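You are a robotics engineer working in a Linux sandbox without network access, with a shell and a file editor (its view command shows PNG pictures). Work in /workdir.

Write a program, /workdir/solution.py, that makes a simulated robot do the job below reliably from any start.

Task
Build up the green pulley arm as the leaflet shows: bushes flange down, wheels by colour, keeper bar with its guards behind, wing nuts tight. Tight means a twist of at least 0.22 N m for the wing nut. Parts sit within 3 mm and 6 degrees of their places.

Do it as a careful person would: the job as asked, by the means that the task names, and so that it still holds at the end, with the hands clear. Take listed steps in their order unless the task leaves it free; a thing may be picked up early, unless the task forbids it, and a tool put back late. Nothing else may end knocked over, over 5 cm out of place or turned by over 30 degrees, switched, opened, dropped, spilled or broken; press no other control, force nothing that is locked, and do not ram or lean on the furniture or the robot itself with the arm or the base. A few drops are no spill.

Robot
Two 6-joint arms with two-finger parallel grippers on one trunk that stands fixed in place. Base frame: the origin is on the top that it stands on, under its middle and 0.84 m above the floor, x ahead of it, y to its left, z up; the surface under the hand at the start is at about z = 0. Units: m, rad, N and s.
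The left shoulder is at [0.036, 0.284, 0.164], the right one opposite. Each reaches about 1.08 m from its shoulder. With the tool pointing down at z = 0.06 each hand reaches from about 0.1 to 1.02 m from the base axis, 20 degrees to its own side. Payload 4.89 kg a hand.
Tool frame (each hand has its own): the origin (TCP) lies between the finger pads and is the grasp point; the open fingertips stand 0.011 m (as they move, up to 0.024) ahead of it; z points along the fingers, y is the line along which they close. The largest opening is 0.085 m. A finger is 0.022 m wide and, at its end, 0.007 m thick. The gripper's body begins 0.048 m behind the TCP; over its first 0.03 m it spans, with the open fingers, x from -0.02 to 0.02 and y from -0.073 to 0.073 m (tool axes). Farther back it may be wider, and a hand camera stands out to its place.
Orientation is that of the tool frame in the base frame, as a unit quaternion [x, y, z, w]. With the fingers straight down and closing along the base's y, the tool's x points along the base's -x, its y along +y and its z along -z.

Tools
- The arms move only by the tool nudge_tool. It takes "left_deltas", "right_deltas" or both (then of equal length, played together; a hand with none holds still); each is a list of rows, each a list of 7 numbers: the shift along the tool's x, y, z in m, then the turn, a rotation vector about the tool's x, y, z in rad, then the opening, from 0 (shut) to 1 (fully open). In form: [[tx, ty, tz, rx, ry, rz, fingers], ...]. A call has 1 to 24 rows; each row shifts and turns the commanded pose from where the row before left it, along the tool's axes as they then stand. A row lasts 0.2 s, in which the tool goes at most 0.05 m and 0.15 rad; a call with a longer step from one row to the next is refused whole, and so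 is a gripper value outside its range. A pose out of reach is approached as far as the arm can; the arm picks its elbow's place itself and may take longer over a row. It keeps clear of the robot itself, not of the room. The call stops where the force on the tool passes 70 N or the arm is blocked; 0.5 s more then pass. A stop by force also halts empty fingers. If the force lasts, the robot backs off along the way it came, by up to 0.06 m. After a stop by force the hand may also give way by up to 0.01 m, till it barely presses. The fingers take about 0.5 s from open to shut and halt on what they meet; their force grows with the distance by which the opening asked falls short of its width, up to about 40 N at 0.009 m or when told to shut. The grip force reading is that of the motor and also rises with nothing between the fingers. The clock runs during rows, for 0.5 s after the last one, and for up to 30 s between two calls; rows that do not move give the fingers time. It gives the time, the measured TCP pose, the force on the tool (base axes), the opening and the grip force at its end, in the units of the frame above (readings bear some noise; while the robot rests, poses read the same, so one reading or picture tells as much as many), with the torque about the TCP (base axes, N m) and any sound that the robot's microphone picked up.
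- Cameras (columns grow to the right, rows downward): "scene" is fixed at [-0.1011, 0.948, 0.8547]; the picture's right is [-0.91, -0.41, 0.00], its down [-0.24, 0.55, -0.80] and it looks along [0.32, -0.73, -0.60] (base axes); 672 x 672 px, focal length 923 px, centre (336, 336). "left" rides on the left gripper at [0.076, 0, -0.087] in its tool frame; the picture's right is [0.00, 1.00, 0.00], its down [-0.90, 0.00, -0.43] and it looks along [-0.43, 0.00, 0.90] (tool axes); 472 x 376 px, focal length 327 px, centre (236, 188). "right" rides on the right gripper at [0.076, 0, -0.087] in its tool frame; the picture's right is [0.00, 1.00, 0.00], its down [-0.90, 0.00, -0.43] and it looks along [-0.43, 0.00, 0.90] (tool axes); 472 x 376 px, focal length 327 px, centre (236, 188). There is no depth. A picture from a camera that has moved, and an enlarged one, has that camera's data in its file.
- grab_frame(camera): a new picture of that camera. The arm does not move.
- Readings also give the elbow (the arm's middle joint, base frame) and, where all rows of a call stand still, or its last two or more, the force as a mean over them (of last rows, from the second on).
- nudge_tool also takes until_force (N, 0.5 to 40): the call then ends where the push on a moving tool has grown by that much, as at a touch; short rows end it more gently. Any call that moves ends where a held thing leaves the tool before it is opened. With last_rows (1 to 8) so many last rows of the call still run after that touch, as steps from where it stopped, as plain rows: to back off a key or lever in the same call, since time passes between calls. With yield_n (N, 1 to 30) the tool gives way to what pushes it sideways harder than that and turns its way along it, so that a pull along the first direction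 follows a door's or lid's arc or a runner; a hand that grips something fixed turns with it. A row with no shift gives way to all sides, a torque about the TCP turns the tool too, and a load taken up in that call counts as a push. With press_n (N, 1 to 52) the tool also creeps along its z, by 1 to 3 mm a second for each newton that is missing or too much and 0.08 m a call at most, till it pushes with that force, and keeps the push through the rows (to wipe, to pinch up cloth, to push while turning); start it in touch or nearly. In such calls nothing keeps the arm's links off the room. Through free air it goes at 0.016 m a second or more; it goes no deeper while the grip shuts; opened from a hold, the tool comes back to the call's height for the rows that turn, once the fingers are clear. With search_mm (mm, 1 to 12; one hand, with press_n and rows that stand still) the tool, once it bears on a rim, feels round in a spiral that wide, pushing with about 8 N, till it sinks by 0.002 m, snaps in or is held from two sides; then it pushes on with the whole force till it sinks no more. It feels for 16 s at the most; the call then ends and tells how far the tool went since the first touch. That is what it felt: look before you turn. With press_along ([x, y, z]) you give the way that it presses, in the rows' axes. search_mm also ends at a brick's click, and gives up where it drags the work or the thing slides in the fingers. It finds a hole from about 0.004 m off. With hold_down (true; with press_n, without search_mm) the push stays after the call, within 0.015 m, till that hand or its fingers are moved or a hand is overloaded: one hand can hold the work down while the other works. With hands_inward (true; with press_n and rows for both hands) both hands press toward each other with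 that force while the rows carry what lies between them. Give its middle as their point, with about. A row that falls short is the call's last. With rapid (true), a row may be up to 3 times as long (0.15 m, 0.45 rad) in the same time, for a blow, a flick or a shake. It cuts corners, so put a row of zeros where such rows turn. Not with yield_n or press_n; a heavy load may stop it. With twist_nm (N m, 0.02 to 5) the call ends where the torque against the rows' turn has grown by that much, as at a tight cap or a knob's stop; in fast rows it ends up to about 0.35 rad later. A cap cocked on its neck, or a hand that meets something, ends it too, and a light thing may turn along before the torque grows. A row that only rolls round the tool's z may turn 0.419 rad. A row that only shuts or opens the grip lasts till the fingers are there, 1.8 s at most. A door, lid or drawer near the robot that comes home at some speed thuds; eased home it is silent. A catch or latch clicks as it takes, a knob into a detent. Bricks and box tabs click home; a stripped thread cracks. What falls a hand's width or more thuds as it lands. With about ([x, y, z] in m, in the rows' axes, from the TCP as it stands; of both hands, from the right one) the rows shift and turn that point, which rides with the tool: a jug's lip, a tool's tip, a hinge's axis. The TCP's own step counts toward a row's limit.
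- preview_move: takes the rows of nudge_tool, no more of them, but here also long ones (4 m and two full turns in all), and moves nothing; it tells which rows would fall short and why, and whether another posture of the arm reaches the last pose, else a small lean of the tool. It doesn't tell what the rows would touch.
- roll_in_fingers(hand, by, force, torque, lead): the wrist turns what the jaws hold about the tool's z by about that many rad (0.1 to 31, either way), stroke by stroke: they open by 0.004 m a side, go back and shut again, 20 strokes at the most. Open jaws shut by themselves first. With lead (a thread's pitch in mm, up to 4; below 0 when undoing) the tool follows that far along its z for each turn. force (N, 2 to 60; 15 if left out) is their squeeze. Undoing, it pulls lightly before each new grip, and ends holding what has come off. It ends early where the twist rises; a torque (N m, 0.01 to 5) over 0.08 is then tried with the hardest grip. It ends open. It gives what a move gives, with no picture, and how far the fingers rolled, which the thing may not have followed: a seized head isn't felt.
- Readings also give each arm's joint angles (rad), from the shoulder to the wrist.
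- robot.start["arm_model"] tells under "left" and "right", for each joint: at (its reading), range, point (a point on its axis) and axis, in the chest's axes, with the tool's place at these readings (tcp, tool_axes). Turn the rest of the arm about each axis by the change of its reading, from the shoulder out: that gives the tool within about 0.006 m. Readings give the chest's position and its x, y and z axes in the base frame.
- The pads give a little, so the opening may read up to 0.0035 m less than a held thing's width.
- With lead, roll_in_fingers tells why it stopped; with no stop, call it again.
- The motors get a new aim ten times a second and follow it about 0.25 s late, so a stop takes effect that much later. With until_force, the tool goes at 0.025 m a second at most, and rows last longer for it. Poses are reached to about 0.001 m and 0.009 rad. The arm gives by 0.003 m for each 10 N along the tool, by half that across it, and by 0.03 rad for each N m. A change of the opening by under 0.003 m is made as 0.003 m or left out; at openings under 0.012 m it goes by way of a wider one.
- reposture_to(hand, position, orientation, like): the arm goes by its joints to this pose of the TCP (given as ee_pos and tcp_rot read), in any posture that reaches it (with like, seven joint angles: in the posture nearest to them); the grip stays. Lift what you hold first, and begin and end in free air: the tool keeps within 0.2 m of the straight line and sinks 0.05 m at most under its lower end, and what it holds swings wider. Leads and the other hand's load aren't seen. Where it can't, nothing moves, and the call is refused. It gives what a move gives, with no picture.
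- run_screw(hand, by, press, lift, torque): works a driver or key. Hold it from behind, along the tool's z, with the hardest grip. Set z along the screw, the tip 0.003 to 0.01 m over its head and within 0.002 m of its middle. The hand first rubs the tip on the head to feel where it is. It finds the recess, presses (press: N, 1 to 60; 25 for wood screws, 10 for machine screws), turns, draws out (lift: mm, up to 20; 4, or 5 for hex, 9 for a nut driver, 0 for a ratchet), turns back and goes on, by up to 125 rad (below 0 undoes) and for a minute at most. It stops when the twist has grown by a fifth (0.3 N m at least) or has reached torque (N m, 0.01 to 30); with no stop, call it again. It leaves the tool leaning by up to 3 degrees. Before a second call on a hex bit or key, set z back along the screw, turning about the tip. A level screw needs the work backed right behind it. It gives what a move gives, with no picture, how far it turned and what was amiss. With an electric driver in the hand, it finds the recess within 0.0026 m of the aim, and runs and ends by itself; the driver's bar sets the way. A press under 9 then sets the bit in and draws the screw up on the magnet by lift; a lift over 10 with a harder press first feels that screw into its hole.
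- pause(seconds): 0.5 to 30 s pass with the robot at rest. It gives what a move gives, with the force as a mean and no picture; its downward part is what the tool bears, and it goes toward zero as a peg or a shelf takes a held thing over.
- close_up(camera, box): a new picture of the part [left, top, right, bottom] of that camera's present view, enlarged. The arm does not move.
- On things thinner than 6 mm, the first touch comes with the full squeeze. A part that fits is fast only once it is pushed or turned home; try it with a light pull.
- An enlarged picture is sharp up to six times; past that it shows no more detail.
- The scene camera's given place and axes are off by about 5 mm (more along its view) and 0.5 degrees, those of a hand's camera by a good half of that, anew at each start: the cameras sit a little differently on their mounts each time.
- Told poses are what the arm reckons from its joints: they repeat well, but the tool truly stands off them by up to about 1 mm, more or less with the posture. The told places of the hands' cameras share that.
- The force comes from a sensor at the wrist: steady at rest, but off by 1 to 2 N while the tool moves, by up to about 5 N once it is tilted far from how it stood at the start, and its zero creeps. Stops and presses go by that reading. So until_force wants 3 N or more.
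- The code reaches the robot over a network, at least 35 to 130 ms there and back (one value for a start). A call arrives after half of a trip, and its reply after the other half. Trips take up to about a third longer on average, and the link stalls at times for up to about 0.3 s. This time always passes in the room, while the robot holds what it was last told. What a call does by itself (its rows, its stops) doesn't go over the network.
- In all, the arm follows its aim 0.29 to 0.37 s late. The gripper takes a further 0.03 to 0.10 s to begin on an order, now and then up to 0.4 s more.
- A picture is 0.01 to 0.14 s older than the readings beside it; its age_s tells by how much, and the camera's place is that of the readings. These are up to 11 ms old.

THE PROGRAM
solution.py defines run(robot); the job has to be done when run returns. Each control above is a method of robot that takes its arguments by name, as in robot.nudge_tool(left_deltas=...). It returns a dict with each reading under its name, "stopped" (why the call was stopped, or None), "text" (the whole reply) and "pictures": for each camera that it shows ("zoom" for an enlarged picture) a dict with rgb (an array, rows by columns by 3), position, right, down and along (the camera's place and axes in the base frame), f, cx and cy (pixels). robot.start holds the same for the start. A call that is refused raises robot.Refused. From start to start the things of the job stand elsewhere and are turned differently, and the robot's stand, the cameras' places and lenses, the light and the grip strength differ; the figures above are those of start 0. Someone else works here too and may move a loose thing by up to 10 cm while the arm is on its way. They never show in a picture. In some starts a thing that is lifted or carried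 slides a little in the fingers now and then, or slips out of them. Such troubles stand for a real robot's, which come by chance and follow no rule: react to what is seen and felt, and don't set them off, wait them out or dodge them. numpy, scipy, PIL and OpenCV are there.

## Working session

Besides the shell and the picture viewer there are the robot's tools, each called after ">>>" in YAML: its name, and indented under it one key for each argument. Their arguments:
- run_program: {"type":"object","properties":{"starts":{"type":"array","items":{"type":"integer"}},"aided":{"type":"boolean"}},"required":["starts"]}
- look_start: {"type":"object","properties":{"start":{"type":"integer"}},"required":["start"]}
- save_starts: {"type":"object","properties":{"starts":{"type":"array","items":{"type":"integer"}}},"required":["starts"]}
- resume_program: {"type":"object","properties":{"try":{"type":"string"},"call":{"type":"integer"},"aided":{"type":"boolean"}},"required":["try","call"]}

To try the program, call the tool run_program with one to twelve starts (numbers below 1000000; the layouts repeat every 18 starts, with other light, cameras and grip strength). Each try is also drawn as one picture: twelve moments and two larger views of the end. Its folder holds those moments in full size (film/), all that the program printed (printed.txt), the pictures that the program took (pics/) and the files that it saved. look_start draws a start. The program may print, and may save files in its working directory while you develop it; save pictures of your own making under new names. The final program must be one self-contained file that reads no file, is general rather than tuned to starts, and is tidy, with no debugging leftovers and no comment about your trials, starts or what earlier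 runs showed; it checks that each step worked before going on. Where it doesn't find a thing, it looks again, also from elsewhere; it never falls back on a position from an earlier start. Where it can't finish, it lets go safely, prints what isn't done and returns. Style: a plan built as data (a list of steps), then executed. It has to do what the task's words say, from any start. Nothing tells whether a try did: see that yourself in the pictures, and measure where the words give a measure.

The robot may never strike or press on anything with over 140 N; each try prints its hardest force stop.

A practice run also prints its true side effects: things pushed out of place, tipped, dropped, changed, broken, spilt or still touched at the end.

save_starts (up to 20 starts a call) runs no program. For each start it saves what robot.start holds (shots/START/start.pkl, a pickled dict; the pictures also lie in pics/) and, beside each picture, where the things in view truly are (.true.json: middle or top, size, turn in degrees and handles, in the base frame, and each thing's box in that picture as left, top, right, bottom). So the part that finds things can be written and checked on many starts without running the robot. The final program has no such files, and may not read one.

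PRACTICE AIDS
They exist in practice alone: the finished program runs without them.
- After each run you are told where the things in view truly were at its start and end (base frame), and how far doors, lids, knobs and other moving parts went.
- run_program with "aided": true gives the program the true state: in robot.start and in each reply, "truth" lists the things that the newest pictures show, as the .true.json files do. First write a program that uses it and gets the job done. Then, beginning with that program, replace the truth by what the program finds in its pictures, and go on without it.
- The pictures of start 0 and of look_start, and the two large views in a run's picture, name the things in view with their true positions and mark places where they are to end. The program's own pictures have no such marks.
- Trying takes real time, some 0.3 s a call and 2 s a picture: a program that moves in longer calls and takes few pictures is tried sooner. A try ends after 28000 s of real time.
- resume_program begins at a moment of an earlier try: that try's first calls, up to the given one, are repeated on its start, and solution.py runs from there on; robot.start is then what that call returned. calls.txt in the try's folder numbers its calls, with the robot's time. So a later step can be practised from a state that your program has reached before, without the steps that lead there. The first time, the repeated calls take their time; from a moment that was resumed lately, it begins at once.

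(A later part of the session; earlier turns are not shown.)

View /workdir/view/a.png

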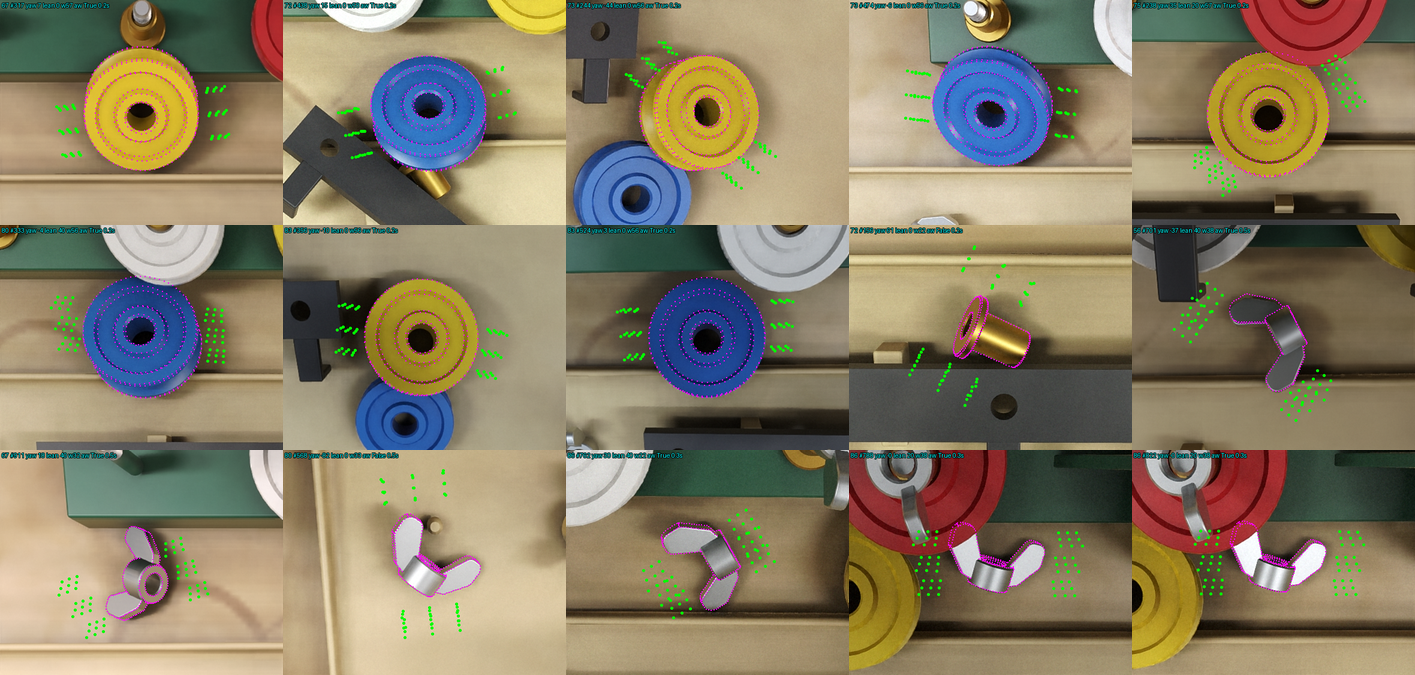

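>>> run_program:
  starts: [87,88,89,90,91,92,93,94,95,96,97,98]
  aided: true

```text
start 87: the program ran to its end; ended at 1089 s after 693 calls; force stops 0; side effects: none; picture: runs/024_start87/film.png
truly, at the start (base frame, m): green pulley arm middle [0.182, 0.005, 0.043], turned -90.0 degrees; brass bush middle [0.298, 0.24, 0.015], turned -90.0 degrees; red pulley wheel middle [0.38, -0.141, 0.012], turned -90.0 degrees; brass bush middle [0.298, 0.19, 0.015], turned -90.0 degrees; yellow pulley wheel middle [0.38, 0.233, 0.012], turned -90.0 degrees; brass bush middle [0.383, 0.09, 0.015], turned -90.0 degrees; white pulley wheel middle [0.38, -0.223, 0.012], turned -90.0 degrees; brass bush middle [0.383, 0.035, 0.015], turned -90.0 degrees; blue pulley wheel middle [0.38, 0.151, 0.012], turned -90.0 degrees; black keeper bar middle [0.306, 0.005, 0.018], turned -90.0 degrees; wing nut middle [0.383, -0.025, 0.015], turned 180.0 degrees; wing nut middle [0.383, -0.083, 0.015], turned 180.0 degrees; wing nut middle [0.298, -0.173, 0.015], turned 180.0 degrees; wing nut middle [0.298, -0.231, 0.015], turned 180.0 degrees; spray bottle trigger middle [0.6, 0.183, 0.225], turned to -0.0 degrees (shut 0.0, open 20.0); lid middle [0.574, -0.351, 0.18], turned 105.0 degrees
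truly, at the end (base frame, m): green pulley arm middle [0.178, 0.006, 0.043], turned -90.0 degrees; red pulley wheel middle [0.179, 0.094, 0.035], turned -120.0 degrees; yellow pulley wheel middle [0.179, 0.014, 0.035], turned -120.0 degrees; white pulley wheel middle [0.179, -0.066, 0.035], turned -61.0 degrees; blue pulley wheel middle [0.177, -0.146, 0.035], turned -91.0 degrees; black keeper bar middle [0.189, -0.026, 0.043], turned -91.0 degrees; wing nut middle [0.179, 0.094, 0.064], turned -110.0 degrees; wing nut middle [0.177, -0.146, 0.064], turned -152.0 degrees; wing nut middle [0.178, 0.014, 0.064], turned -123.0 degrees; wing nut middle [0.178, -0.066, 0.064], turned -131.0 degrees; pulley arm leaflet middle [0.555, -0.078, 0.133], turned -90.0 degrees; long beige tray middle [0.338, 0.005, 0.011], turned -90.0 degrees; lid middle [0.574, -0.351, 0.18], turned 105.0 degrees; spray bottle trigger middle [0.6, 0.183, 0.225], turned to -0.0 degrees (shut 0.0, open 20.0); bag sealer arm middle [0.43, -0.458, 0.159], turned to -0.0 degrees (shut 0.0, open 24.0); hand wash bottle middle [0.574, -0.351, 0.094], turned 105.0 degrees
truly, parts that move: spray bottle trigger turns from 0 (shut) to 20 (open) degrees: -0 at the start, -0 to -0 on the way, -0 at the end; stud press lever turns from 0 (shut) to 38 (open) degrees: -0 at the start, -0 to -0 on the way, -0 at the end; stud press ram slides from 0 (shut) to 46 (open) mm: -0 at the start, -0 to -0 on the way, -0 at the end; bag sealer arm turns from 0 (shut) to 24 (open) degrees: -0 at the start, -0 to -0 on the way, -0 at the end
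[38s #29] calibrate the camera: the views of the wheel do not agree
[1089s #693] The pulley arm is built up.
time 1088.7 cpu 19

start 88: the program ran to its end; ended at 1169 s after 747 calls; force stops 0; side effects: none; picture: runs/024_start88/film.png
truly, at the start (base frame, m): green pulley arm middle [0.232, 0.005, 0.043], turned -90.0 degrees; brass bush middle [0.348, 0.24, 0.015], turned -90.0 degrees; red pulley wheel middle [0.43, -0.141, 0.012], turned -90.0 degrees; brass bush middle [0.348, 0.19, 0.015], turned -90.0 degrees; yellow pulley wheel middle [0.43, 0.233, 0.012], turned -90.0 degrees; brass bush middle [0.433, 0.09, 0.015], turned -90.0 degrees; white pulley wheel middle [0.419, -0.23, 0.012], turned -47.0 degrees; brass bush middle [0.433, 0.035, 0.015], turned -90.0 degrees; blue pulley wheel middle [0.43, 0.151, 0.012], turned -90.0 degrees; black keeper bar middle [0.356, 0.005, 0.018], turned -90.0 degrees; wing nut middle [0.433, -0.025, 0.015], turned 180.0 degrees; wing nut middle [0.433, -0.083, 0.015], turned -180.0 degrees; wing nut middle [0.348, -0.173, 0.015], turned 180.0 degrees; wing nut middle [0.348, -0.231, 0.015], turned 180.0 degrees; spray bottle trigger middle [0.65, 0.183, 0.225], turned to -0.0 degrees (shut 0.0, open 20.0); spray bottle middle [0.65, 0.22, 0.135], turned 90.0 degrees
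truly, at the end (base frame, m): green pulley arm middle [0.227, 0.004, 0.043], turned -91.0 degrees; red pulley wheel middle [0.229, 0.092, 0.035], turned -122.0 degrees; yellow pulley wheel middle [0.227, 0.012, 0.035], turned -121.0 degrees; brass bush middle [0.225, -0.068, 0.035], turned -150.0 degrees; white pulley wheel middle [0.225, -0.068, 0.035], turned -107.0 degrees; brass bush middle [0.227, 0.012, 0.035], turned -108.0 degrees; blue pulley wheel middle [0.224, -0.147, 0.035], turned -92.0 degrees; black keeper bar middle [0.237, -0.028, 0.043], turned -92.0 degrees; wing nut middle [0.228, 0.092, 0.064], turned -148.0 degrees; wing nut middle [0.224, -0.148, 0.064], turned -169.0 degrees; wing nut middle [0.227, 0.012, 0.064], turned -146.0 degrees; wing nut middle [0.225, -0.068, 0.064], turned -111.0 degrees; long beige tray middle [0.388, 0.005, 0.011], turned -90.0 degrees; pulley arm leaflet middle [0.605, -0.078, 0.133], turned -90.0 degrees; bag sealer arm middle [0.48, -0.458, 0.159], turned to -0.0 degrees (shut 0.0, open 24.0); spray bottle trigger middle [0.65, 0.183, 0.225], turned to -0.0 degrees (shut 0.0, open 20.0)
truly, parts that move: spray bottle trigger turns from 0 (shut) to 20 (open) degrees: -0 at the start, -0 to -0 on the way, -0 at the end; bag sealer arm turns from 0 (shut) to 24 (open) degrees: -0 at the start, -0 to -0 on the way, -0 at the end; stud press lever turns from 0 (shut) to 38 (open) degrees: -0 at the start, -0 to -0 on the way, -0 at the end
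[664s #456] screw the wing nut tight on stud 1: the wing nut is not down on the bar
[689s #478] screw the wing nut tight on stud 1: the wing nut is not down on the bar
[1146s #728] screw the wing nut tight on stud 4: the wing nut is not down on the bar
[1169s #747] The pulley arm is built up.
time 1168.9 cpu 30

start 89: the program ran to its end; ended at 355 s after 259 calls; force stops 0; side effects: none; picture: runs/024_start89/film.png
truly, at the start (base frame, m): green pulley arm middle [0.232, 0.006, 0.043], turned -90.0 degrees; brass bush middle [0.348, 0.24, 0.015], turned -90.0 degrees; red pulley wheel middle [0.43, -0.141, 0.012], turned -90.0 degrees; brass bush middle [0.348, 0.19, 0.015], turned -90.0 degrees; yellow pulley wheel middle [0.43, 0.233, 0.012], turned -90.0 degrees; brass bush middle [0.433, 0.09, 0.015], turned -90.0 degrees; white pulley wheel middle [0.43, -0.223, 0.012], turned -90.0 degrees; brass bush middle [0.433, 0.035, 0.015], turned -90.0 degrees; blue pulley wheel middle [0.43, 0.151, 0.012], turned -90.0 degrees; black keeper bar middle [0.356, 0.005, 0.018], turned -90.0 degrees; wing nut middle [0.433, -0.025, 0.015], turned -180.0 degrees; wing nut middle [0.433, -0.083, 0.015], turned -180.0 degrees; wing nut middle [0.348, -0.173, 0.015], turned -180.0 degrees; wing nut middle [0.348, -0.231, 0.015], turned -180.0 degrees; spray bottle trigger middle [0.65, 0.184, 0.225], turned to -0.0 degrees (shut 0.0, open 20.0); lid middle [0.624, -0.346, 0.18], turned 108.0 degrees
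truly, at the end (base frame, m): green pulley arm middle [0.227, 0.006, 0.043], turned -90.0 degrees; brass bush middle [0.226, -0.066, 0.035], turned -91.0 degrees; red pulley wheel middle [0.43, -0.141, 0.012], turned -90.0 degrees; brass bush middle [0.226, 0.093, 0.035], turned -91.0 degrees; yellow pulley wheel middle [0.43, 0.233, 0.012], turned -90.0 degrees; brass bush middle [0.226, 0.013, 0.035], turned -78.0 degrees; white pulley wheel middle [0.43, -0.223, 0.012], turned -90.0 degrees; brass bush middle [0.375, 0.078, 0.015], turned -88.0 degrees; blue pulley wheel middle [0.43, 0.151, 0.012], turned -90.0 degrees; black keeper bar middle [0.356, 0.005, 0.018], turned -90.0 degrees; wing nut middle [0.433, -0.025, 0.015], turned -180.0 degrees; wing nut middle [0.433, -0.083, 0.015], turned -180.0 degrees; wing nut middle [0.348, -0.173, 0.015], turned -180.0 degrees; wing nut middle [0.348, -0.231, 0.015], turned -180.0 degrees; long beige tray middle [0.388, 0.005, 0.011], turned -90.0 degrees; pulley arm leaflet middle [0.605, -0.078, 0.133], turned -90.0 degrees
truly, parts that move: spray bottle trigger turns from 0 (shut) to 20 (open) degrees: -0 at the start, -0 to -0 on the way, -0 at the end; stud press lever turns from 0 (shut) to 38 (open) degrees: -0 at the start, -0 to -0 on the way, -0 at the end
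[114s #86] fit the bush on stud 2: the bush is no longer where it was
[233s #171] fit the bush on stud 4: the fingers met something on their way to the bush
[257s #188] fit the bush on stud 4: the fingers met something on their way to the bush
[280s #205] fit the bush on stud 4: the fingers met something on their way to the bush
[303s #222] fit the bush on stud 4: the fingers met something on their way to the bush
[326s #239] fit the bush on stud 4: the fingers met something on their way to the bush
[350s #256] fit the bush on stud 4: the fingers met something on their way to the bush
[355s #259] Not done: fit the bush on stud 4; fit the wheel on stud 1; fit the wheel on stud 2; fit the wheel on stud 3; fit the wheel on stud 4; fit the keeper bar; screw the wing nut tight on stud 1; screw the wing nut tight on stud 2; screw the wing nut tight on stud 3; screw the wing nut tight on stud 4; take the hand away
time 355.0 cpu 11

start 90: the program ran to its end; ended at 1136 s after 690 calls; force stops 0; side effects: none; picture: runs/024_start90/film.png
truly, at the start (base frame, m): green pulley arm middle [0.232, 0.006, 0.043], turned -90.0 degrees; brass bush middle [0.346, 0.25, 0.015], turned -90.0 degrees; red pulley wheel middle [0.428, -0.131, 0.012], turned -90.0 degrees; brass bush middle [0.346, 0.2, 0.015], turned -90.0 degrees; yellow pulley wheel middle [0.428, 0.243, 0.012], turned -90.0 degrees; brass bush middle [0.431, 0.1, 0.015], turned -90.0 degrees; white pulley wheel middle [0.425, -0.204, 0.012], turned -100.0 degrees; brass bush middle [0.431, 0.045, 0.015], turned -90.0 degrees; blue pulley wheel middle [0.428, 0.161, 0.012], turned -90.0 degrees; black keeper bar middle [0.354, 0.015, 0.018], turned -90.0 degrees; wing nut middle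 [0.431, -0.015, 0.015], turned -180.0 degrees; wing nut middle [0.431, -0.073, 0.015], turned -180.0 degrees; wing nut middle [0.346, -0.163, 0.015], turned -180.0 degrees; wing nut middle [0.347, -0.221, 0.015], turned -180.0 degrees; lid middle [0.614, -0.346, 0.18], turned 105.0 degrees; lid middle [0.688, -0.337, 0.17], turned 94.0 degrees
truly, at the end (base frame, m): green pulley arm middle [0.227, 0.005, 0.043], turned -91.0 degrees; red pulley wheel middle [0.229, 0.092, 0.035], turned -121.0 degrees; yellow pulley wheel middle [0.227, 0.013, 0.035], turned -121.0 degrees; brass bush middle [0.226, -0.068, 0.035], turned -91.0 degrees; white pulley wheel middle [0.227, -0.068, 0.035], turned -147.0 degrees; brass bush middle [0.227, 0.013, 0.035], turned -92.0 degrees; blue pulley wheel middle [0.225, -0.148, 0.035], turned -91.0 degrees; black keeper bar middle [0.238, -0.028, 0.043], turned -91.0 degrees; wing nut middle [0.229, 0.092, 0.064], turned -113.0 degrees; wing nut middle [0.225, -0.148, 0.064], turned 141.0 degrees; wing nut middle [0.227, 0.012, 0.064], turned 111.0 degrees; wing nut middle [0.226, -0.068, 0.064], turned -138.0 degrees; pulley arm leaflet middle [0.605, -0.078, 0.133], turned -90.0 degrees; long beige tray middle [0.386, 0.015, 0.011], turned -90.0 degrees; lid middle [0.614, -0.346, 0.18], turned 105.0 degrees; spray bottle trigger middle [0.65, 0.184, 0.225], turned to -0.0 degrees (shut 0.0, open 20.0)
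truly, parts that move: stud press lever turns from 0 (shut) to 38 (open) degrees: -0 at the start, -0 to -0 on the way, -0 at the end; spray bottle trigger turns from 0 (shut) to 20 (open) degrees: -0 at the start, -0 to -0 on the way, -0 at the end
[354s #244] fit the wheel on stud 3: the wheel is no longer where it was
[1136s #690] The pulley arm is built up.
time 1135.8 cpu 22

start 91: the program ran to its end; ended at 1698 s after 960 calls; force stops 1, the hardest at 70 N; side effects: none; picture: runs/024_start91/film.png
truly, at the start (base frame, m): green pulley arm middle [0.232, 0.055, 0.043], turned -90.0 degrees; brass bush middle [0.348, 0.29, 0.015], turned -90.0 degrees; red pulley wheel middle [0.43, -0.091, 0.012], turned -90.0 degrees; brass bush middle [0.348, 0.24, 0.015], turned -90.0 degrees; yellow pulley wheel middle [0.43, 0.283, 0.012], turned -90.0 degrees; brass bush middle [0.433, 0.14, 0.015], turned -90.0 degrees; white pulley wheel middle [0.43, -0.173, 0.012], turned -90.0 degrees; brass bush middle [0.433, 0.085, 0.015], turned -90.0 degrees; blue pulley wheel middle [0.43, 0.201, 0.012], turned -90.0 degrees; black keeper bar middle [0.356, 0.055, 0.018], turned -90.0 degrees; wing nut middle [0.433, 0.025, 0.015], turned 180.0 degrees; wing nut middle [0.433, -0.033, 0.015], turned 180.0 degrees; wing nut middle [0.334, -0.136, 0.013], turned 148.0 degrees; wing nut middle [0.348, -0.181, 0.015], turned 180.0 degrees; spray bottle trigger middle [0.65, 0.233, 0.225], turned to -0.0 degrees (shut 0.0, open 20.0); lid middle [0.573, -0.306, 0.18], turned 92.0 degrees
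truly, at the end (base frame, m): green pulley arm middle [0.23, 0.056, 0.043], turned -90.0 degrees; red pulley wheel middle [0.232, 0.143, 0.035], turned -125.0 degrees; yellow pulley wheel middle [0.23, 0.063, 0.035], turned -120.0 degrees; white pulley wheel middle [0.231, -0.017, 0.035], turned -127.0 degrees; blue pulley wheel middle [0.229, -0.097, 0.035], turned -90.0 degrees; black keeper bar middle [0.241, 0.023, 0.043], turned -90.0 degrees; wing nut middle [0.231, 0.143, 0.064], turned -108.0 degrees; wing nut middle [0.23, 0.063, 0.064], turned -114.0 degrees; wing nut middle [0.417, 0.266, 0.011], turned 1.0 degrees; wing nut middle [0.23, -0.017, 0.064], turned -122.0 degrees; lid middle [0.573, -0.306, 0.18], turned 92.0 degrees; long beige tray middle [0.397, 0.055, 0.011], turned -91.0 degrees; bag sealer arm middle [0.48, -0.408, 0.159], turned to -0.0 degrees (shut 0.0, open 24.0); pulley arm leaflet middle [0.647, -0.028, 0.133], turned -92.0 degrees; hand wash bottle middle [0.573, -0.306, 0.094], turned 92.0 degrees
truly, parts that move: spray bottle trigger turns from 0 (shut) to 20 (open) degrees: -0 at the start, -0 to -0 on the way, -0 at the end; stud press ram slides from 0 (shut) to 46 (open) mm: 0 at the start, 0 to 0 on the way, 0 at the end; bag sealer arm turns from 0 (shut) to 24 (open) degrees: -0 at the start, -0 to -0 on the way, -0 at the end
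[794s #520] screw the wing nut tight on stud 3: the fingers did not close on the fallen wing nut
[1011s #636] screw the wing nut tight on stud 4: the fingers did not close on the fallen wing nut
[1176s #711] screw the wing nut tight on stud 4: the fingers met something on their way to the wing nut
[1471s #847] screw the wing nut tight on stud 4: the right hand did not get through: stopped in row 2 (right hand): the arm was blocked; the commanded pose is now the measured one
[1505s #866] screw the wing nut tight on stud 4: the fingers did not close on the fallen wing nut
[1614s #920] screw the wing nut tight on stud 4: the right hand did not get through: stopped in row 5 (right hand): the arm was blocked (hand on something outside); the commanded pose is now the measured one
[1680s #952] screw the wing nut tight on stud 4: the right hand did not get through: stopped in row 5 (right hand): the arm was blocked (hand on something outside); the commanded pose is now the measured one
[1698s #960] Not done: screw the wing nut tight on stud 4; take the hand away
time 1698.3 cpu 139

start 92: the program ran to its end; ended at 1238 s after 729 calls; force stops 0; side effects: none; picture: runs/024_start92/film.png
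truly, at the start (base frame, m): green pulley arm middle [0.232, 0.055, 0.043], turned -90.0 degrees; brass bush middle [0.348, 0.29, 0.015], turned -90.0 degrees; red pulley wheel middle [0.43, -0.091, 0.012], turned -90.0 degrees; brass bush middle [0.348, 0.24, 0.015], turned -90.0 degrees; yellow pulley wheel middle [0.43, 0.283, 0.012], turned -90.0 degrees; brass bush middle [0.433, 0.14, 0.015], turned -90.0 degrees; white pulley wheel middle [0.43, -0.173, 0.012], turned -90.0 degrees; brass bush middle [0.433, 0.085, 0.015], turned -90.0 degrees; blue pulley wheel middle [0.43, 0.201, 0.012], turned -90.0 degrees; black keeper bar middle [0.356, 0.055, 0.018], turned -90.0 degrees; wing nut middle [0.433, 0.025, 0.015], turned 180.0 degrees; wing nut middle [0.433, -0.033, 0.015], turned 180.0 degrees; wing nut middle [0.348, -0.123, 0.015], turned 180.0 degrees; wing nut middle [0.346, -0.197, 0.013], turned 29.0 degrees; spray bottle trigger middle [0.65, 0.233, 0.225], turned to -0.0 degrees (shut 0.0, open 20.0); lid middle [0.621, -0.297, 0.18], turned 100.0 degrees
truly, at the end (base frame, m): green pulley arm middle [0.228, 0.058, 0.043], turned -91.0 degrees; red pulley wheel middle [0.228, 0.146, 0.035], turned -121.0 degrees; yellow pulley wheel middle [0.228, 0.065, 0.035], turned -121.0 degrees; white pulley wheel middle [0.227, -0.015, 0.035], turned -60.0 degrees; blue pulley wheel middle [0.227, -0.095, 0.035], turned -91.0 degrees; black keeper bar middle [0.238, 0.026, 0.043], turned -91.0 degrees; wing nut middle [0.229, 0.145, 0.064], turned -123.0 degrees; wing nut middle [0.227, -0.015, 0.064], turned 177.0 degrees; wing nut middle [0.228, 0.065, 0.064], turned -113.0 degrees; wing nut middle [0.226, -0.095, 0.064], turned 47.0 degrees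; pulley arm leaflet middle [0.606, -0.025, 0.133], turned -90.0 degrees; lid middle [0.621, -0.297, 0.18], turned 100.0 degrees; long beige tray middle [0.388, 0.055, 0.011], turned -90.0 degrees; bag sealer arm middle [0.48, -0.408, 0.159], turned to -0.0 degrees (shut 0.0, open 24.0); hand wash bottle middle [0.621, -0.297, 0.094], turned 100.0 degrees; lid middle [0.708, -0.29, 0.17], turned 90.0 degrees
truly, parts that move: spray bottle trigger turns from 0 (shut) to 20 (open) degrees: -0 at the start, -0 to -0 on the way, -0 at the end; bag sealer arm turns from 0 (shut) to 24 (open) degrees: -0 at the start, -0 to -0 on the way, -0 at the end
[975s #604] screw the wing nut tight on stud 4: the fingers met something on their way to the wing nut
[1238s #729] The pulley arm is built up.
time 1237.8 cpu 33

start 93: the program ran to its end; ended at 1073 s after 676 calls; force stops 0; side effects: none; picture: runs/024_start93/film.png
truly, at the start (base frame, m): green pulley arm middle [0.232, 0.055, 0.043], turned -90.0 degrees; brass bush middle [0.348, 0.29, 0.015], turned -90.0 degrees; red pulley wheel middle [0.43, -0.091, 0.012], turned -90.0 degrees; brass bush middle [0.348, 0.24, 0.015], turned -90.0 degrees; yellow pulley wheel middle [0.43, 0.283, 0.012], turned -90.0 degrees; brass bush middle [0.433, 0.14, 0.015], turned -90.0 degrees; white pulley wheel middle [0.43, -0.173, 0.012], turned -90.0 degrees; brass bush middle [0.433, 0.085, 0.015], turned -90.0 degrees; blue pulley wheel middle [0.43, 0.201, 0.012], turned -90.0 degrees; black keeper bar middle [0.356, 0.055, 0.018], turned -90.0 degrees; wing nut middle [0.433, 0.025, 0.015], turned 180.0 degrees; wing nut middle [0.433, -0.033, 0.015], turned 180.0 degrees; wing nut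 middle [0.348, -0.123, 0.015], turned 180.0 degrees; wing nut middle [0.348, -0.181, 0.015], turned 180.0 degrees; spray bottle trigger middle [0.65, 0.233, 0.225], turned to -0.0 degrees (shut 0.0, open 20.0); lid middle [0.63, -0.295, 0.18], turned 94.0 degrees
truly, at the end (base frame, m): green pulley arm middle [0.23, 0.056, 0.043], turned -91.0 degrees; red pulley wheel middle [0.231, 0.144, 0.035], turned -121.0 degrees; yellow pulley wheel middle [0.23, 0.064, 0.035], turned -121.0 degrees; brass bush middle [0.229, -0.017, 0.035], turned -150.0 degrees; white pulley wheel middle [0.229, -0.017, 0.035], turned -120.0 degrees; brass bush middle [0.229, 0.064, 0.035], turned -120.0 degrees; blue pulley wheel middle [0.228, -0.096, 0.035], turned -90.0 degrees; black keeper bar middle [0.24, 0.024, 0.043], turned -91.0 degrees; wing nut middle [0.231, 0.144, 0.064], turned -110.0 degrees; wing nut middle [0.228, -0.096, 0.064], turned -121.0 degrees; wing nut middle [0.23, 0.064, 0.064], turned -113.0 degrees; wing nut middle [0.229, -0.016, 0.064], turned -126.0 degrees; pulley arm leaflet middle [0.605, -0.028, 0.133], turned -90.0 degrees; long beige tray middle [0.387, 0.06, 0.011], turned -90.0 degrees; bag sealer arm middle [0.48, -0.408, 0.159], turned to -0.0 degrees (shut 0.0, open 24.0); hand wash bottle middle [0.63, -0.295, 0.094], turned 94.0 degrees
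truly, parts that move: spray bottle trigger turns from 0 (shut) to 20 (open) degrees: -0 at the start, -0 to -0 on the way, -0 at the end; bag sealer arm turns from 0 (shut) to 24 (open) degrees: -0 at the start, -0 to -0 on the way, -0 at the end
[340s #242] fit the wheel on stud 3: the fingers did not close on the wheel
[1072s #676] The pulley arm is built up.
time 1072.5 cpu 15

start 94: the program ran to its end; ended at 1522 s after 887 calls; force stops 0; side effects: none; picture: runs/024_start94/film.png
truly, at the start (base frame, m): green pulley arm middle [0.232, 0.055, 0.043], turned -90.0 degrees; brass bush middle [0.348, 0.29, 0.015], turned -90.0 degrees; red pulley wheel middle [0.43, -0.091, 0.012], turned -90.0 degrees; brass bush middle [0.348, 0.24, 0.015], turned -90.0 degrees; yellow pulley wheel middle [0.43, 0.283, 0.012], turned -90.0 degrees; brass bush middle [0.433, 0.14, 0.015], turned -90.0 degrees; white pulley wheel middle [0.43, -0.173, 0.012], turned -90.0 degrees; brass bush middle [0.433, 0.085, 0.015], turned -90.0 degrees; blue pulley wheel middle [0.43, 0.201, 0.012], turned -90.0 degrees; black keeper bar middle [0.356, 0.055, 0.018], turned -90.0 degrees; wing nut middle [0.433, 0.025, 0.015], turned 180.0 degrees; wing nut middle [0.433, -0.033, 0.015], turned 180.0 degrees; wing nut middle [0.348, -0.123, 0.015], turned 180.0 degrees; wing nut middle [0.331, -0.167, 0.012], turned 126.0 degrees; spray bottle trigger middle [0.65, 0.233, 0.225], turned to -0.0 degrees (shut 0.0, open 20.0); lid middle [0.628, -0.301, 0.18], turned 105.0 degrees
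truly, at the end (base frame, m): green pulley arm middle [0.231, 0.054, 0.043], turned -90.0 degrees; red pulley wheel middle [0.231, 0.142, 0.035], turned -115.0 degrees; yellow pulley wheel middle [0.23, 0.063, 0.035], turned -120.0 degrees; white pulley wheel middle [0.23, -0.018, 0.035], turned -60.0 degrees; blue pulley wheel middle [0.23, -0.097, 0.035], turned -90.0 degrees; black keeper bar middle [0.242, 0.022, 0.043], turned -90.0 degrees; wing nut middle [0.231, 0.142, 0.064], turned -108.0 degrees; wing nut middle [0.23, -0.018, 0.064], turned -127.0 degrees; wing nut middle [0.231, 0.062, 0.064], turned -111.0 degrees; wing nut middle [0.23, -0.098, 0.064], turned -147.0 degrees; pulley arm leaflet middle [0.605, -0.028, 0.133], turned -90.0 degrees; lid middle [0.628, -0.301, 0.18], turned 105.0 degrees; long beige tray middle [0.39, 0.061, 0.011], turned -90.0 degrees; bag sealer arm middle [0.48, -0.408, 0.159], turned to -0.0 degrees (shut 0.0, open 24.0); hand wash bottle middle [0.628, -0.301, 0.094], turned 105.0 degrees
truly, parts that move: spray bottle trigger turns from 0 (shut) to 20 (open) degrees: -0 at the start, -0 to -0 on the way, -0 at the end; bag sealer arm turns from 0 (shut) to 24 (open) degrees: -0 at the start, -0 to -0 on the way, -0 at the end
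[816s #533] screw the wing nut tight on stud 3: the fingers did not close on the fallen wing nut
[1036s #647] screw the wing nut tight on stud 4: the fingers met something on their way to the wing nut
[1121s #691] screw the wing nut tight on stud 4: the fingers did not close on the fallen wing nut
[1256s #759] screw the wing nut tight on stud 4: the fingers did not close on the fallen wing nut
[1522s #887] The pulley arm is built up.
time 1521.8 cpu 78

start 95: the program ran to its end; ended at 1073 s after 677 calls; force stops 0; side effects: none; picture: runs/024_start95/film.png
truly, at the start (base frame, m): green pulley arm middle [0.232, 0.005, 0.043], turned -90.0 degrees; brass bush middle [0.348, 0.24, 0.015], turned -90.0 degrees; red pulley wheel middle [0.43, -0.141, 0.012], turned -90.0 degrees; brass bush middle [0.348, 0.19, 0.015], turned -90.0 degrees; yellow pulley wheel middle [0.43, 0.233, 0.012], turned -90.0 degrees; brass bush middle [0.433, 0.09, 0.015], turned -90.0 degrees; white pulley wheel middle [0.43, -0.223, 0.012], turned -90.0 degrees; brass bush middle [0.433, 0.035, 0.015], turned -90.0 degrees; blue pulley wheel middle [0.43, 0.151, 0.012], turned -90.0 degrees; black keeper bar middle [0.356, 0.005, 0.018], turned -90.0 degrees; wing nut middle [0.433, -0.025, 0.015], turned 180.0 degrees; wing nut middle [0.433, -0.083, 0.015], turned 180.0 degrees; wing nut middle [0.348, -0.173, 0.015], turned 180.0 degrees; wing nut middle [0.348, -0.231, 0.015], turned 180.0 degrees; spray bottle trigger middle [0.65, 0.183, 0.225], turned to -0.0 degrees (shut 0.0, open 20.0); lid middle [0.596, -0.343, 0.18], turned 97.0 degrees
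truly, at the end (base frame, m): green pulley arm middle [0.226, 0.005, 0.043], turned -91.0 degrees; red pulley wheel middle [0.228, 0.093, 0.035], turned -121.0 degrees; yellow pulley wheel middle [0.226, 0.013, 0.035], turned -121.0 degrees; brass bush middle [0.224, -0.068, 0.035], turned -120.0 degrees; white pulley wheel middle [0.224, -0.067, 0.035], turned -61.0 degrees; brass bush middle [0.226, 0.013, 0.035], turned -120.0 degrees; blue pulley wheel middle [0.223, -0.146, 0.035], turned -91.0 degrees; black keeper bar middle [0.235, -0.027, 0.043], turned -91.0 degrees; wing nut middle [0.227, 0.093, 0.064], turned -139.0 degrees; wing nut middle [0.223, -0.147, 0.064], turned -154.0 degrees; wing nut middle [0.226, 0.013, 0.064], turned -129.0 degrees; wing nut middle [0.224, -0.067, 0.064], turned -170.0 degrees; long beige tray middle [0.388, 0.005, 0.011], turned -90.0 degrees; pulley arm leaflet middle [0.605, -0.078, 0.133], turned -90.0 degrees; lid middle [0.596, -0.343, 0.18], turned 97.0 degrees; bag sealer arm middle [0.48, -0.458, 0.159], turned to -0.0 degrees (shut 0.0, open 24.0)
truly, parts that move: spray bottle trigger turns from 0 (shut) to 20 (open) degrees: -0 at the start, -0 to -0 on the way, -0 at the end; bag sealer arm turns from 0 (shut) to 24 (open) degrees: -0 at the start, -0 to -0 on the way, -0 at the end
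[1073s #677] The pulley arm is built up.
time 1073.0 cpu 20

start 96: the program ran to its end; ended at 1115 s after 688 calls; force stops 0; side effects: none; picture: runs/024_start96/film.png
truly, at the start (base frame, m): green pulley arm middle [0.232, 0.005, 0.043], turned -90.0 degrees; brass bush middle [0.348, 0.24, 0.015], turned -90.0 degrees; red pulley wheel middle [0.43, -0.141, 0.012], turned -90.0 degrees; brass bush middle [0.348, 0.19, 0.015], turned -90.0 degrees; yellow pulley wheel middle [0.43, 0.233, 0.012], turned -90.0 degrees; brass bush middle [0.433, 0.09, 0.015], turned -90.0 degrees; white pulley wheel middle [0.416, -0.222, 0.012], turned -168.0 degrees; brass bush middle [0.433, 0.035, 0.015], turned -90.0 degrees; blue pulley wheel middle [0.43, 0.151, 0.012], turned -90.0 degrees; black keeper bar middle [0.356, 0.005, 0.018], turned -90.0 degrees; wing nut middle [0.433, -0.025, 0.015], turned 180.0 degrees; wing nut middle [0.433, -0.083, 0.015], turned -180.0 degrees; wing nut middle [0.348, -0.173, 0.015], turned 180.0 degrees; wing nut middle [0.348, -0.231, 0.015], turned 180.0 degrees; spray bottle trigger middle [0.65, 0.183, 0.225], turned to -0.0 degrees (shut 0.0, open 20.0); lid middle [0.63, -0.343, 0.18], turned 91.0 degrees
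truly, at the end (base frame, m): green pulley arm middle [0.229, 0.006, 0.043], turned -91.0 degrees; red pulley wheel middle [0.23, 0.094, 0.035], turned -121.0 degrees; yellow pulley wheel middle [0.23, 0.015, 0.035], turned -119.0 degrees; white pulley wheel middle [0.229, -0.066, 0.035], turned 132.0 degrees; blue pulley wheel middle [0.228, -0.146, 0.035], turned -89.0 degrees; black keeper bar middle [0.24, -0.027, 0.043], turned -90.0 degrees; wing nut middle [0.23, 0.094, 0.064], turned -121.0 degrees; wing nut middle [0.228, -0.146, 0.064], turned -166.0 degrees; wing nut middle [0.229, 0.014, 0.064], turned -133.0 degrees; wing nut middle [0.228, -0.066, 0.064], turned -153.0 degrees; long beige tray middle [0.388, 0.005, 0.011], turned -90.0 degrees; pulley arm leaflet middle [0.605, -0.078, 0.133], turned -90.0 degrees; lid middle [0.63, -0.343, 0.18], turned 91.0 degrees; bag sealer arm middle [0.48, -0.458, 0.159], turned to -0.0 degrees (shut 0.0, open 24.0); spray bottle trigger middle [0.65, 0.183, 0.225], turned to -0.0 degrees (shut 0.0, open 20.0)
truly, parts that move: spray bottle trigger turns from 0 (shut) to 20 (open) degrees: -0 at the start, -0 to -0 on the way, -0 at the end; stud press lever turns from 0 (shut) to 38 (open) degrees: -0 at the start, -0 to -0 on the way, -0 at the end; bag sealer arm turns from 0 (shut) to 24 (open) degrees: -0 at the start, -0 to -0 on the way, -0 at the end
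[176s #127] fit the bush on stud 4: the bush is no longer where it was
[1115s #688] The pulley arm is built up.
time 1115.3 cpu 24

start 97: the program ran to its end; ended at 1573 s after 895 calls; force stops 0; side effects: none; picture: runs/024_start97/film.png
truly, at the start (base frame, m): green pulley arm middle [0.232, 0.005, 0.043], turned -90.0 degrees; brass bush middle [0.348, 0.24, 0.015], turned -90.0 degrees; red pulley wheel middle [0.43, -0.141, 0.012], turned -90.0 degrees; brass bush middle [0.348, 0.19, 0.015], turned -90.0 degrees; yellow pulley wheel middle [0.43, 0.233, 0.012], turned -90.0 degrees; brass bush middle [0.433, 0.09, 0.015], turned -90.0 degrees; white pulley wheel middle [0.43, -0.223, 0.012], turned -90.0 degrees; brass bush middle [0.433, 0.035, 0.015], turned -90.0 degrees; blue pulley wheel middle [0.43, 0.151, 0.012], turned -90.0 degrees; black keeper bar middle [0.356, 0.005, 0.018], turned -90.0 degrees; wing nut middle [0.433, -0.025, 0.015], turned 180.0 degrees; wing nut middle [0.433, -0.083, 0.015], turned 180.0 degrees; wing nut middle [0.349, -0.186, 0.012], turned 85.0 degrees; wing nut middle [0.348, -0.231, 0.015], turned 180.0 degrees; spray bottle trigger middle [0.65, 0.183, 0.225], turned to -0.0 degrees (shut 0.0, open 20.0); hand wash bottle middle [0.617, -0.343, 0.094], turned 110.0 degrees
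truly, at the end (base frame, m): green pulley arm middle [0.229, 0.005, 0.043], turned -91.0 degrees; red pulley wheel middle [0.231, 0.092, 0.035], turned -120.0 degrees; yellow pulley wheel middle [0.229, 0.011, 0.035], turned -125.0 degrees; brass bush middle [0.227, -0.068, 0.035], turned -91.0 degrees; white pulley wheel middle [0.227, -0.069, 0.035], turned -61.0 degrees; brass bush middle [0.229, 0.012, 0.035], turned -91.0 degrees; blue pulley wheel middle [0.226, -0.148, 0.035], turned -90.0 degrees; black keeper bar middle [0.239, -0.028, 0.043], turned -91.0 degrees; wing nut middle [0.231, 0.092, 0.064], turned -123.0 degrees; wing nut middle [0.229, 0.012, 0.064], turned -126.0 degrees; wing nut middle [0.225, -0.148, 0.064], turned 21.0 degrees; wing nut middle [0.227, -0.068, 0.064], turned -154.0 degrees; long beige tray middle [0.389, 0.003, 0.011], turned -90.0 degrees; pulley arm leaflet middle [0.605, -0.078, 0.133], turned -90.0 degrees; bag sealer arm middle [0.48, -0.458, 0.159], turned to -0.0 degrees (shut 0.0, open 24.0); spray bottle trigger middle [0.65, 0.183, 0.225], turned to -0.0 degrees (shut 0.0, open 20.0)
truly, parts that move: spray bottle trigger turns from 0 (shut) to 20 (open) degrees: -0 at the start, -0 to -0 on the way, -0 at the end; bag sealer arm turns from 0 (shut) to 24 (open) degrees: -0 at the start, -0 to -0 on the way, -0 at the end
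[884s #563] screw the wing nut tight on stud 3: the fingers did not close on the fallen wing nut
[1142s #693] screw the wing nut tight on stud 4: the fingers did not close on the fallen wing nut
[1234s #736] screw the wing nut tight on stud 4: the fingers did not close on the fallen wing nut
[1573s #895] The pulley arm is built up.
time 1573.3 cpu 107

start 98: the program ran to its end; ended at 1137 s after 682 calls; force stops 0; side effects: none; picture: runs/024_start98/film.png
truly, at the start (base frame, m): green pulley arm middle [0.182, 0.005, 0.043], turned -90.0 degrees; brass bush middle [0.298, 0.24, 0.015], turned -90.0 degrees; red pulley wheel middle [0.38, -0.141, 0.012], turned -90.0 degrees; brass bush middle [0.298, 0.19, 0.015], turned -90.0 degrees; yellow pulley wheel middle [0.38, 0.233, 0.012], turned -90.0 degrees; brass bush middle [0.383, 0.09, 0.015], turned -90.0 degrees; white pulley wheel middle [0.38, -0.223, 0.012], turned -90.0 degrees; brass bush middle [0.383, 0.035, 0.015], turned -90.0 degrees; blue pulley wheel middle [0.38, 0.151, 0.012], turned -90.0 degrees; black keeper bar middle [0.306, 0.005, 0.018], turned -90.0 degrees; wing nut middle [0.383, -0.025, 0.015], turned 180.0 degrees; wing nut middle [0.383, -0.083, 0.015], turned 180.0 degrees; wing nut middle [0.298, -0.173, 0.015], turned 180.0 degrees; wing nut middle [0.309, -0.235, 0.013], turned -126.0 degrees; spray bottle trigger middle [0.6, 0.183, 0.225], turned to -0.0 degrees (shut 0.0, open 20.0); lid middle [0.527, -0.343, 0.18], turned 95.0 degrees
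truly, at the end (base frame, m): green pulley arm middle [0.18, 0.005, 0.043], turned -90.0 degrees; red pulley wheel middle [0.18, 0.093, 0.035], turned -121.0 degrees; yellow pulley wheel middle [0.18, 0.013, 0.035], turned -120.0 degrees; white pulley wheel middle [0.179, -0.067, 0.035], turned -60.0 degrees; blue pulley wheel middle [0.179, -0.146, 0.035], turned -91.0 degrees; black keeper bar middle [0.191, -0.027, 0.043], turned -90.0 degrees; wing nut middle [0.181, 0.093, 0.064], turned -104.0 degrees; wing nut middle [0.18, -0.067, 0.064], turned -143.0 degrees; wing nut middle [0.18, 0.013, 0.064], turned -111.0 degrees; wing nut middle [0.179, -0.147, 0.064], turned 27.0 degrees; pulley arm leaflet middle [0.555, -0.078, 0.133], turned -90.0 degrees; lid middle [0.527, -0.343, 0.18], turned 95.0 degrees; long beige tray middle [0.338, 0.005, 0.011], turned -90.0 degrees; spray bottle trigger middle [0.6, 0.183, 0.225], turned to -0.0 degrees (shut 0.0, open 20.0); hand wash bottle middle [0.527, -0.343, 0.094], turned 95.0 degrees; bag sealer arm middle [0.43, -0.458, 0.159], turned to -0.0 degrees (shut 0.0, open 24.0)
truly, parts that move: spray bottle trigger turns from 0 (shut) to 20 (open) degrees: -0 at the start, -0 to -0 on the way, -0 at the end; stud press lever turns from 0 (shut) to 38 (open) degrees: -0 at the start, -0 to -0 on the way, -0 at the end; bag sealer arm turns from 0 (shut) to 24 (open) degrees: -0 at the start, -0 to -0 on the way, -0 at the end
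[1137s #682] The pulley arm is built up.
time 1137.2 cpu 37
```

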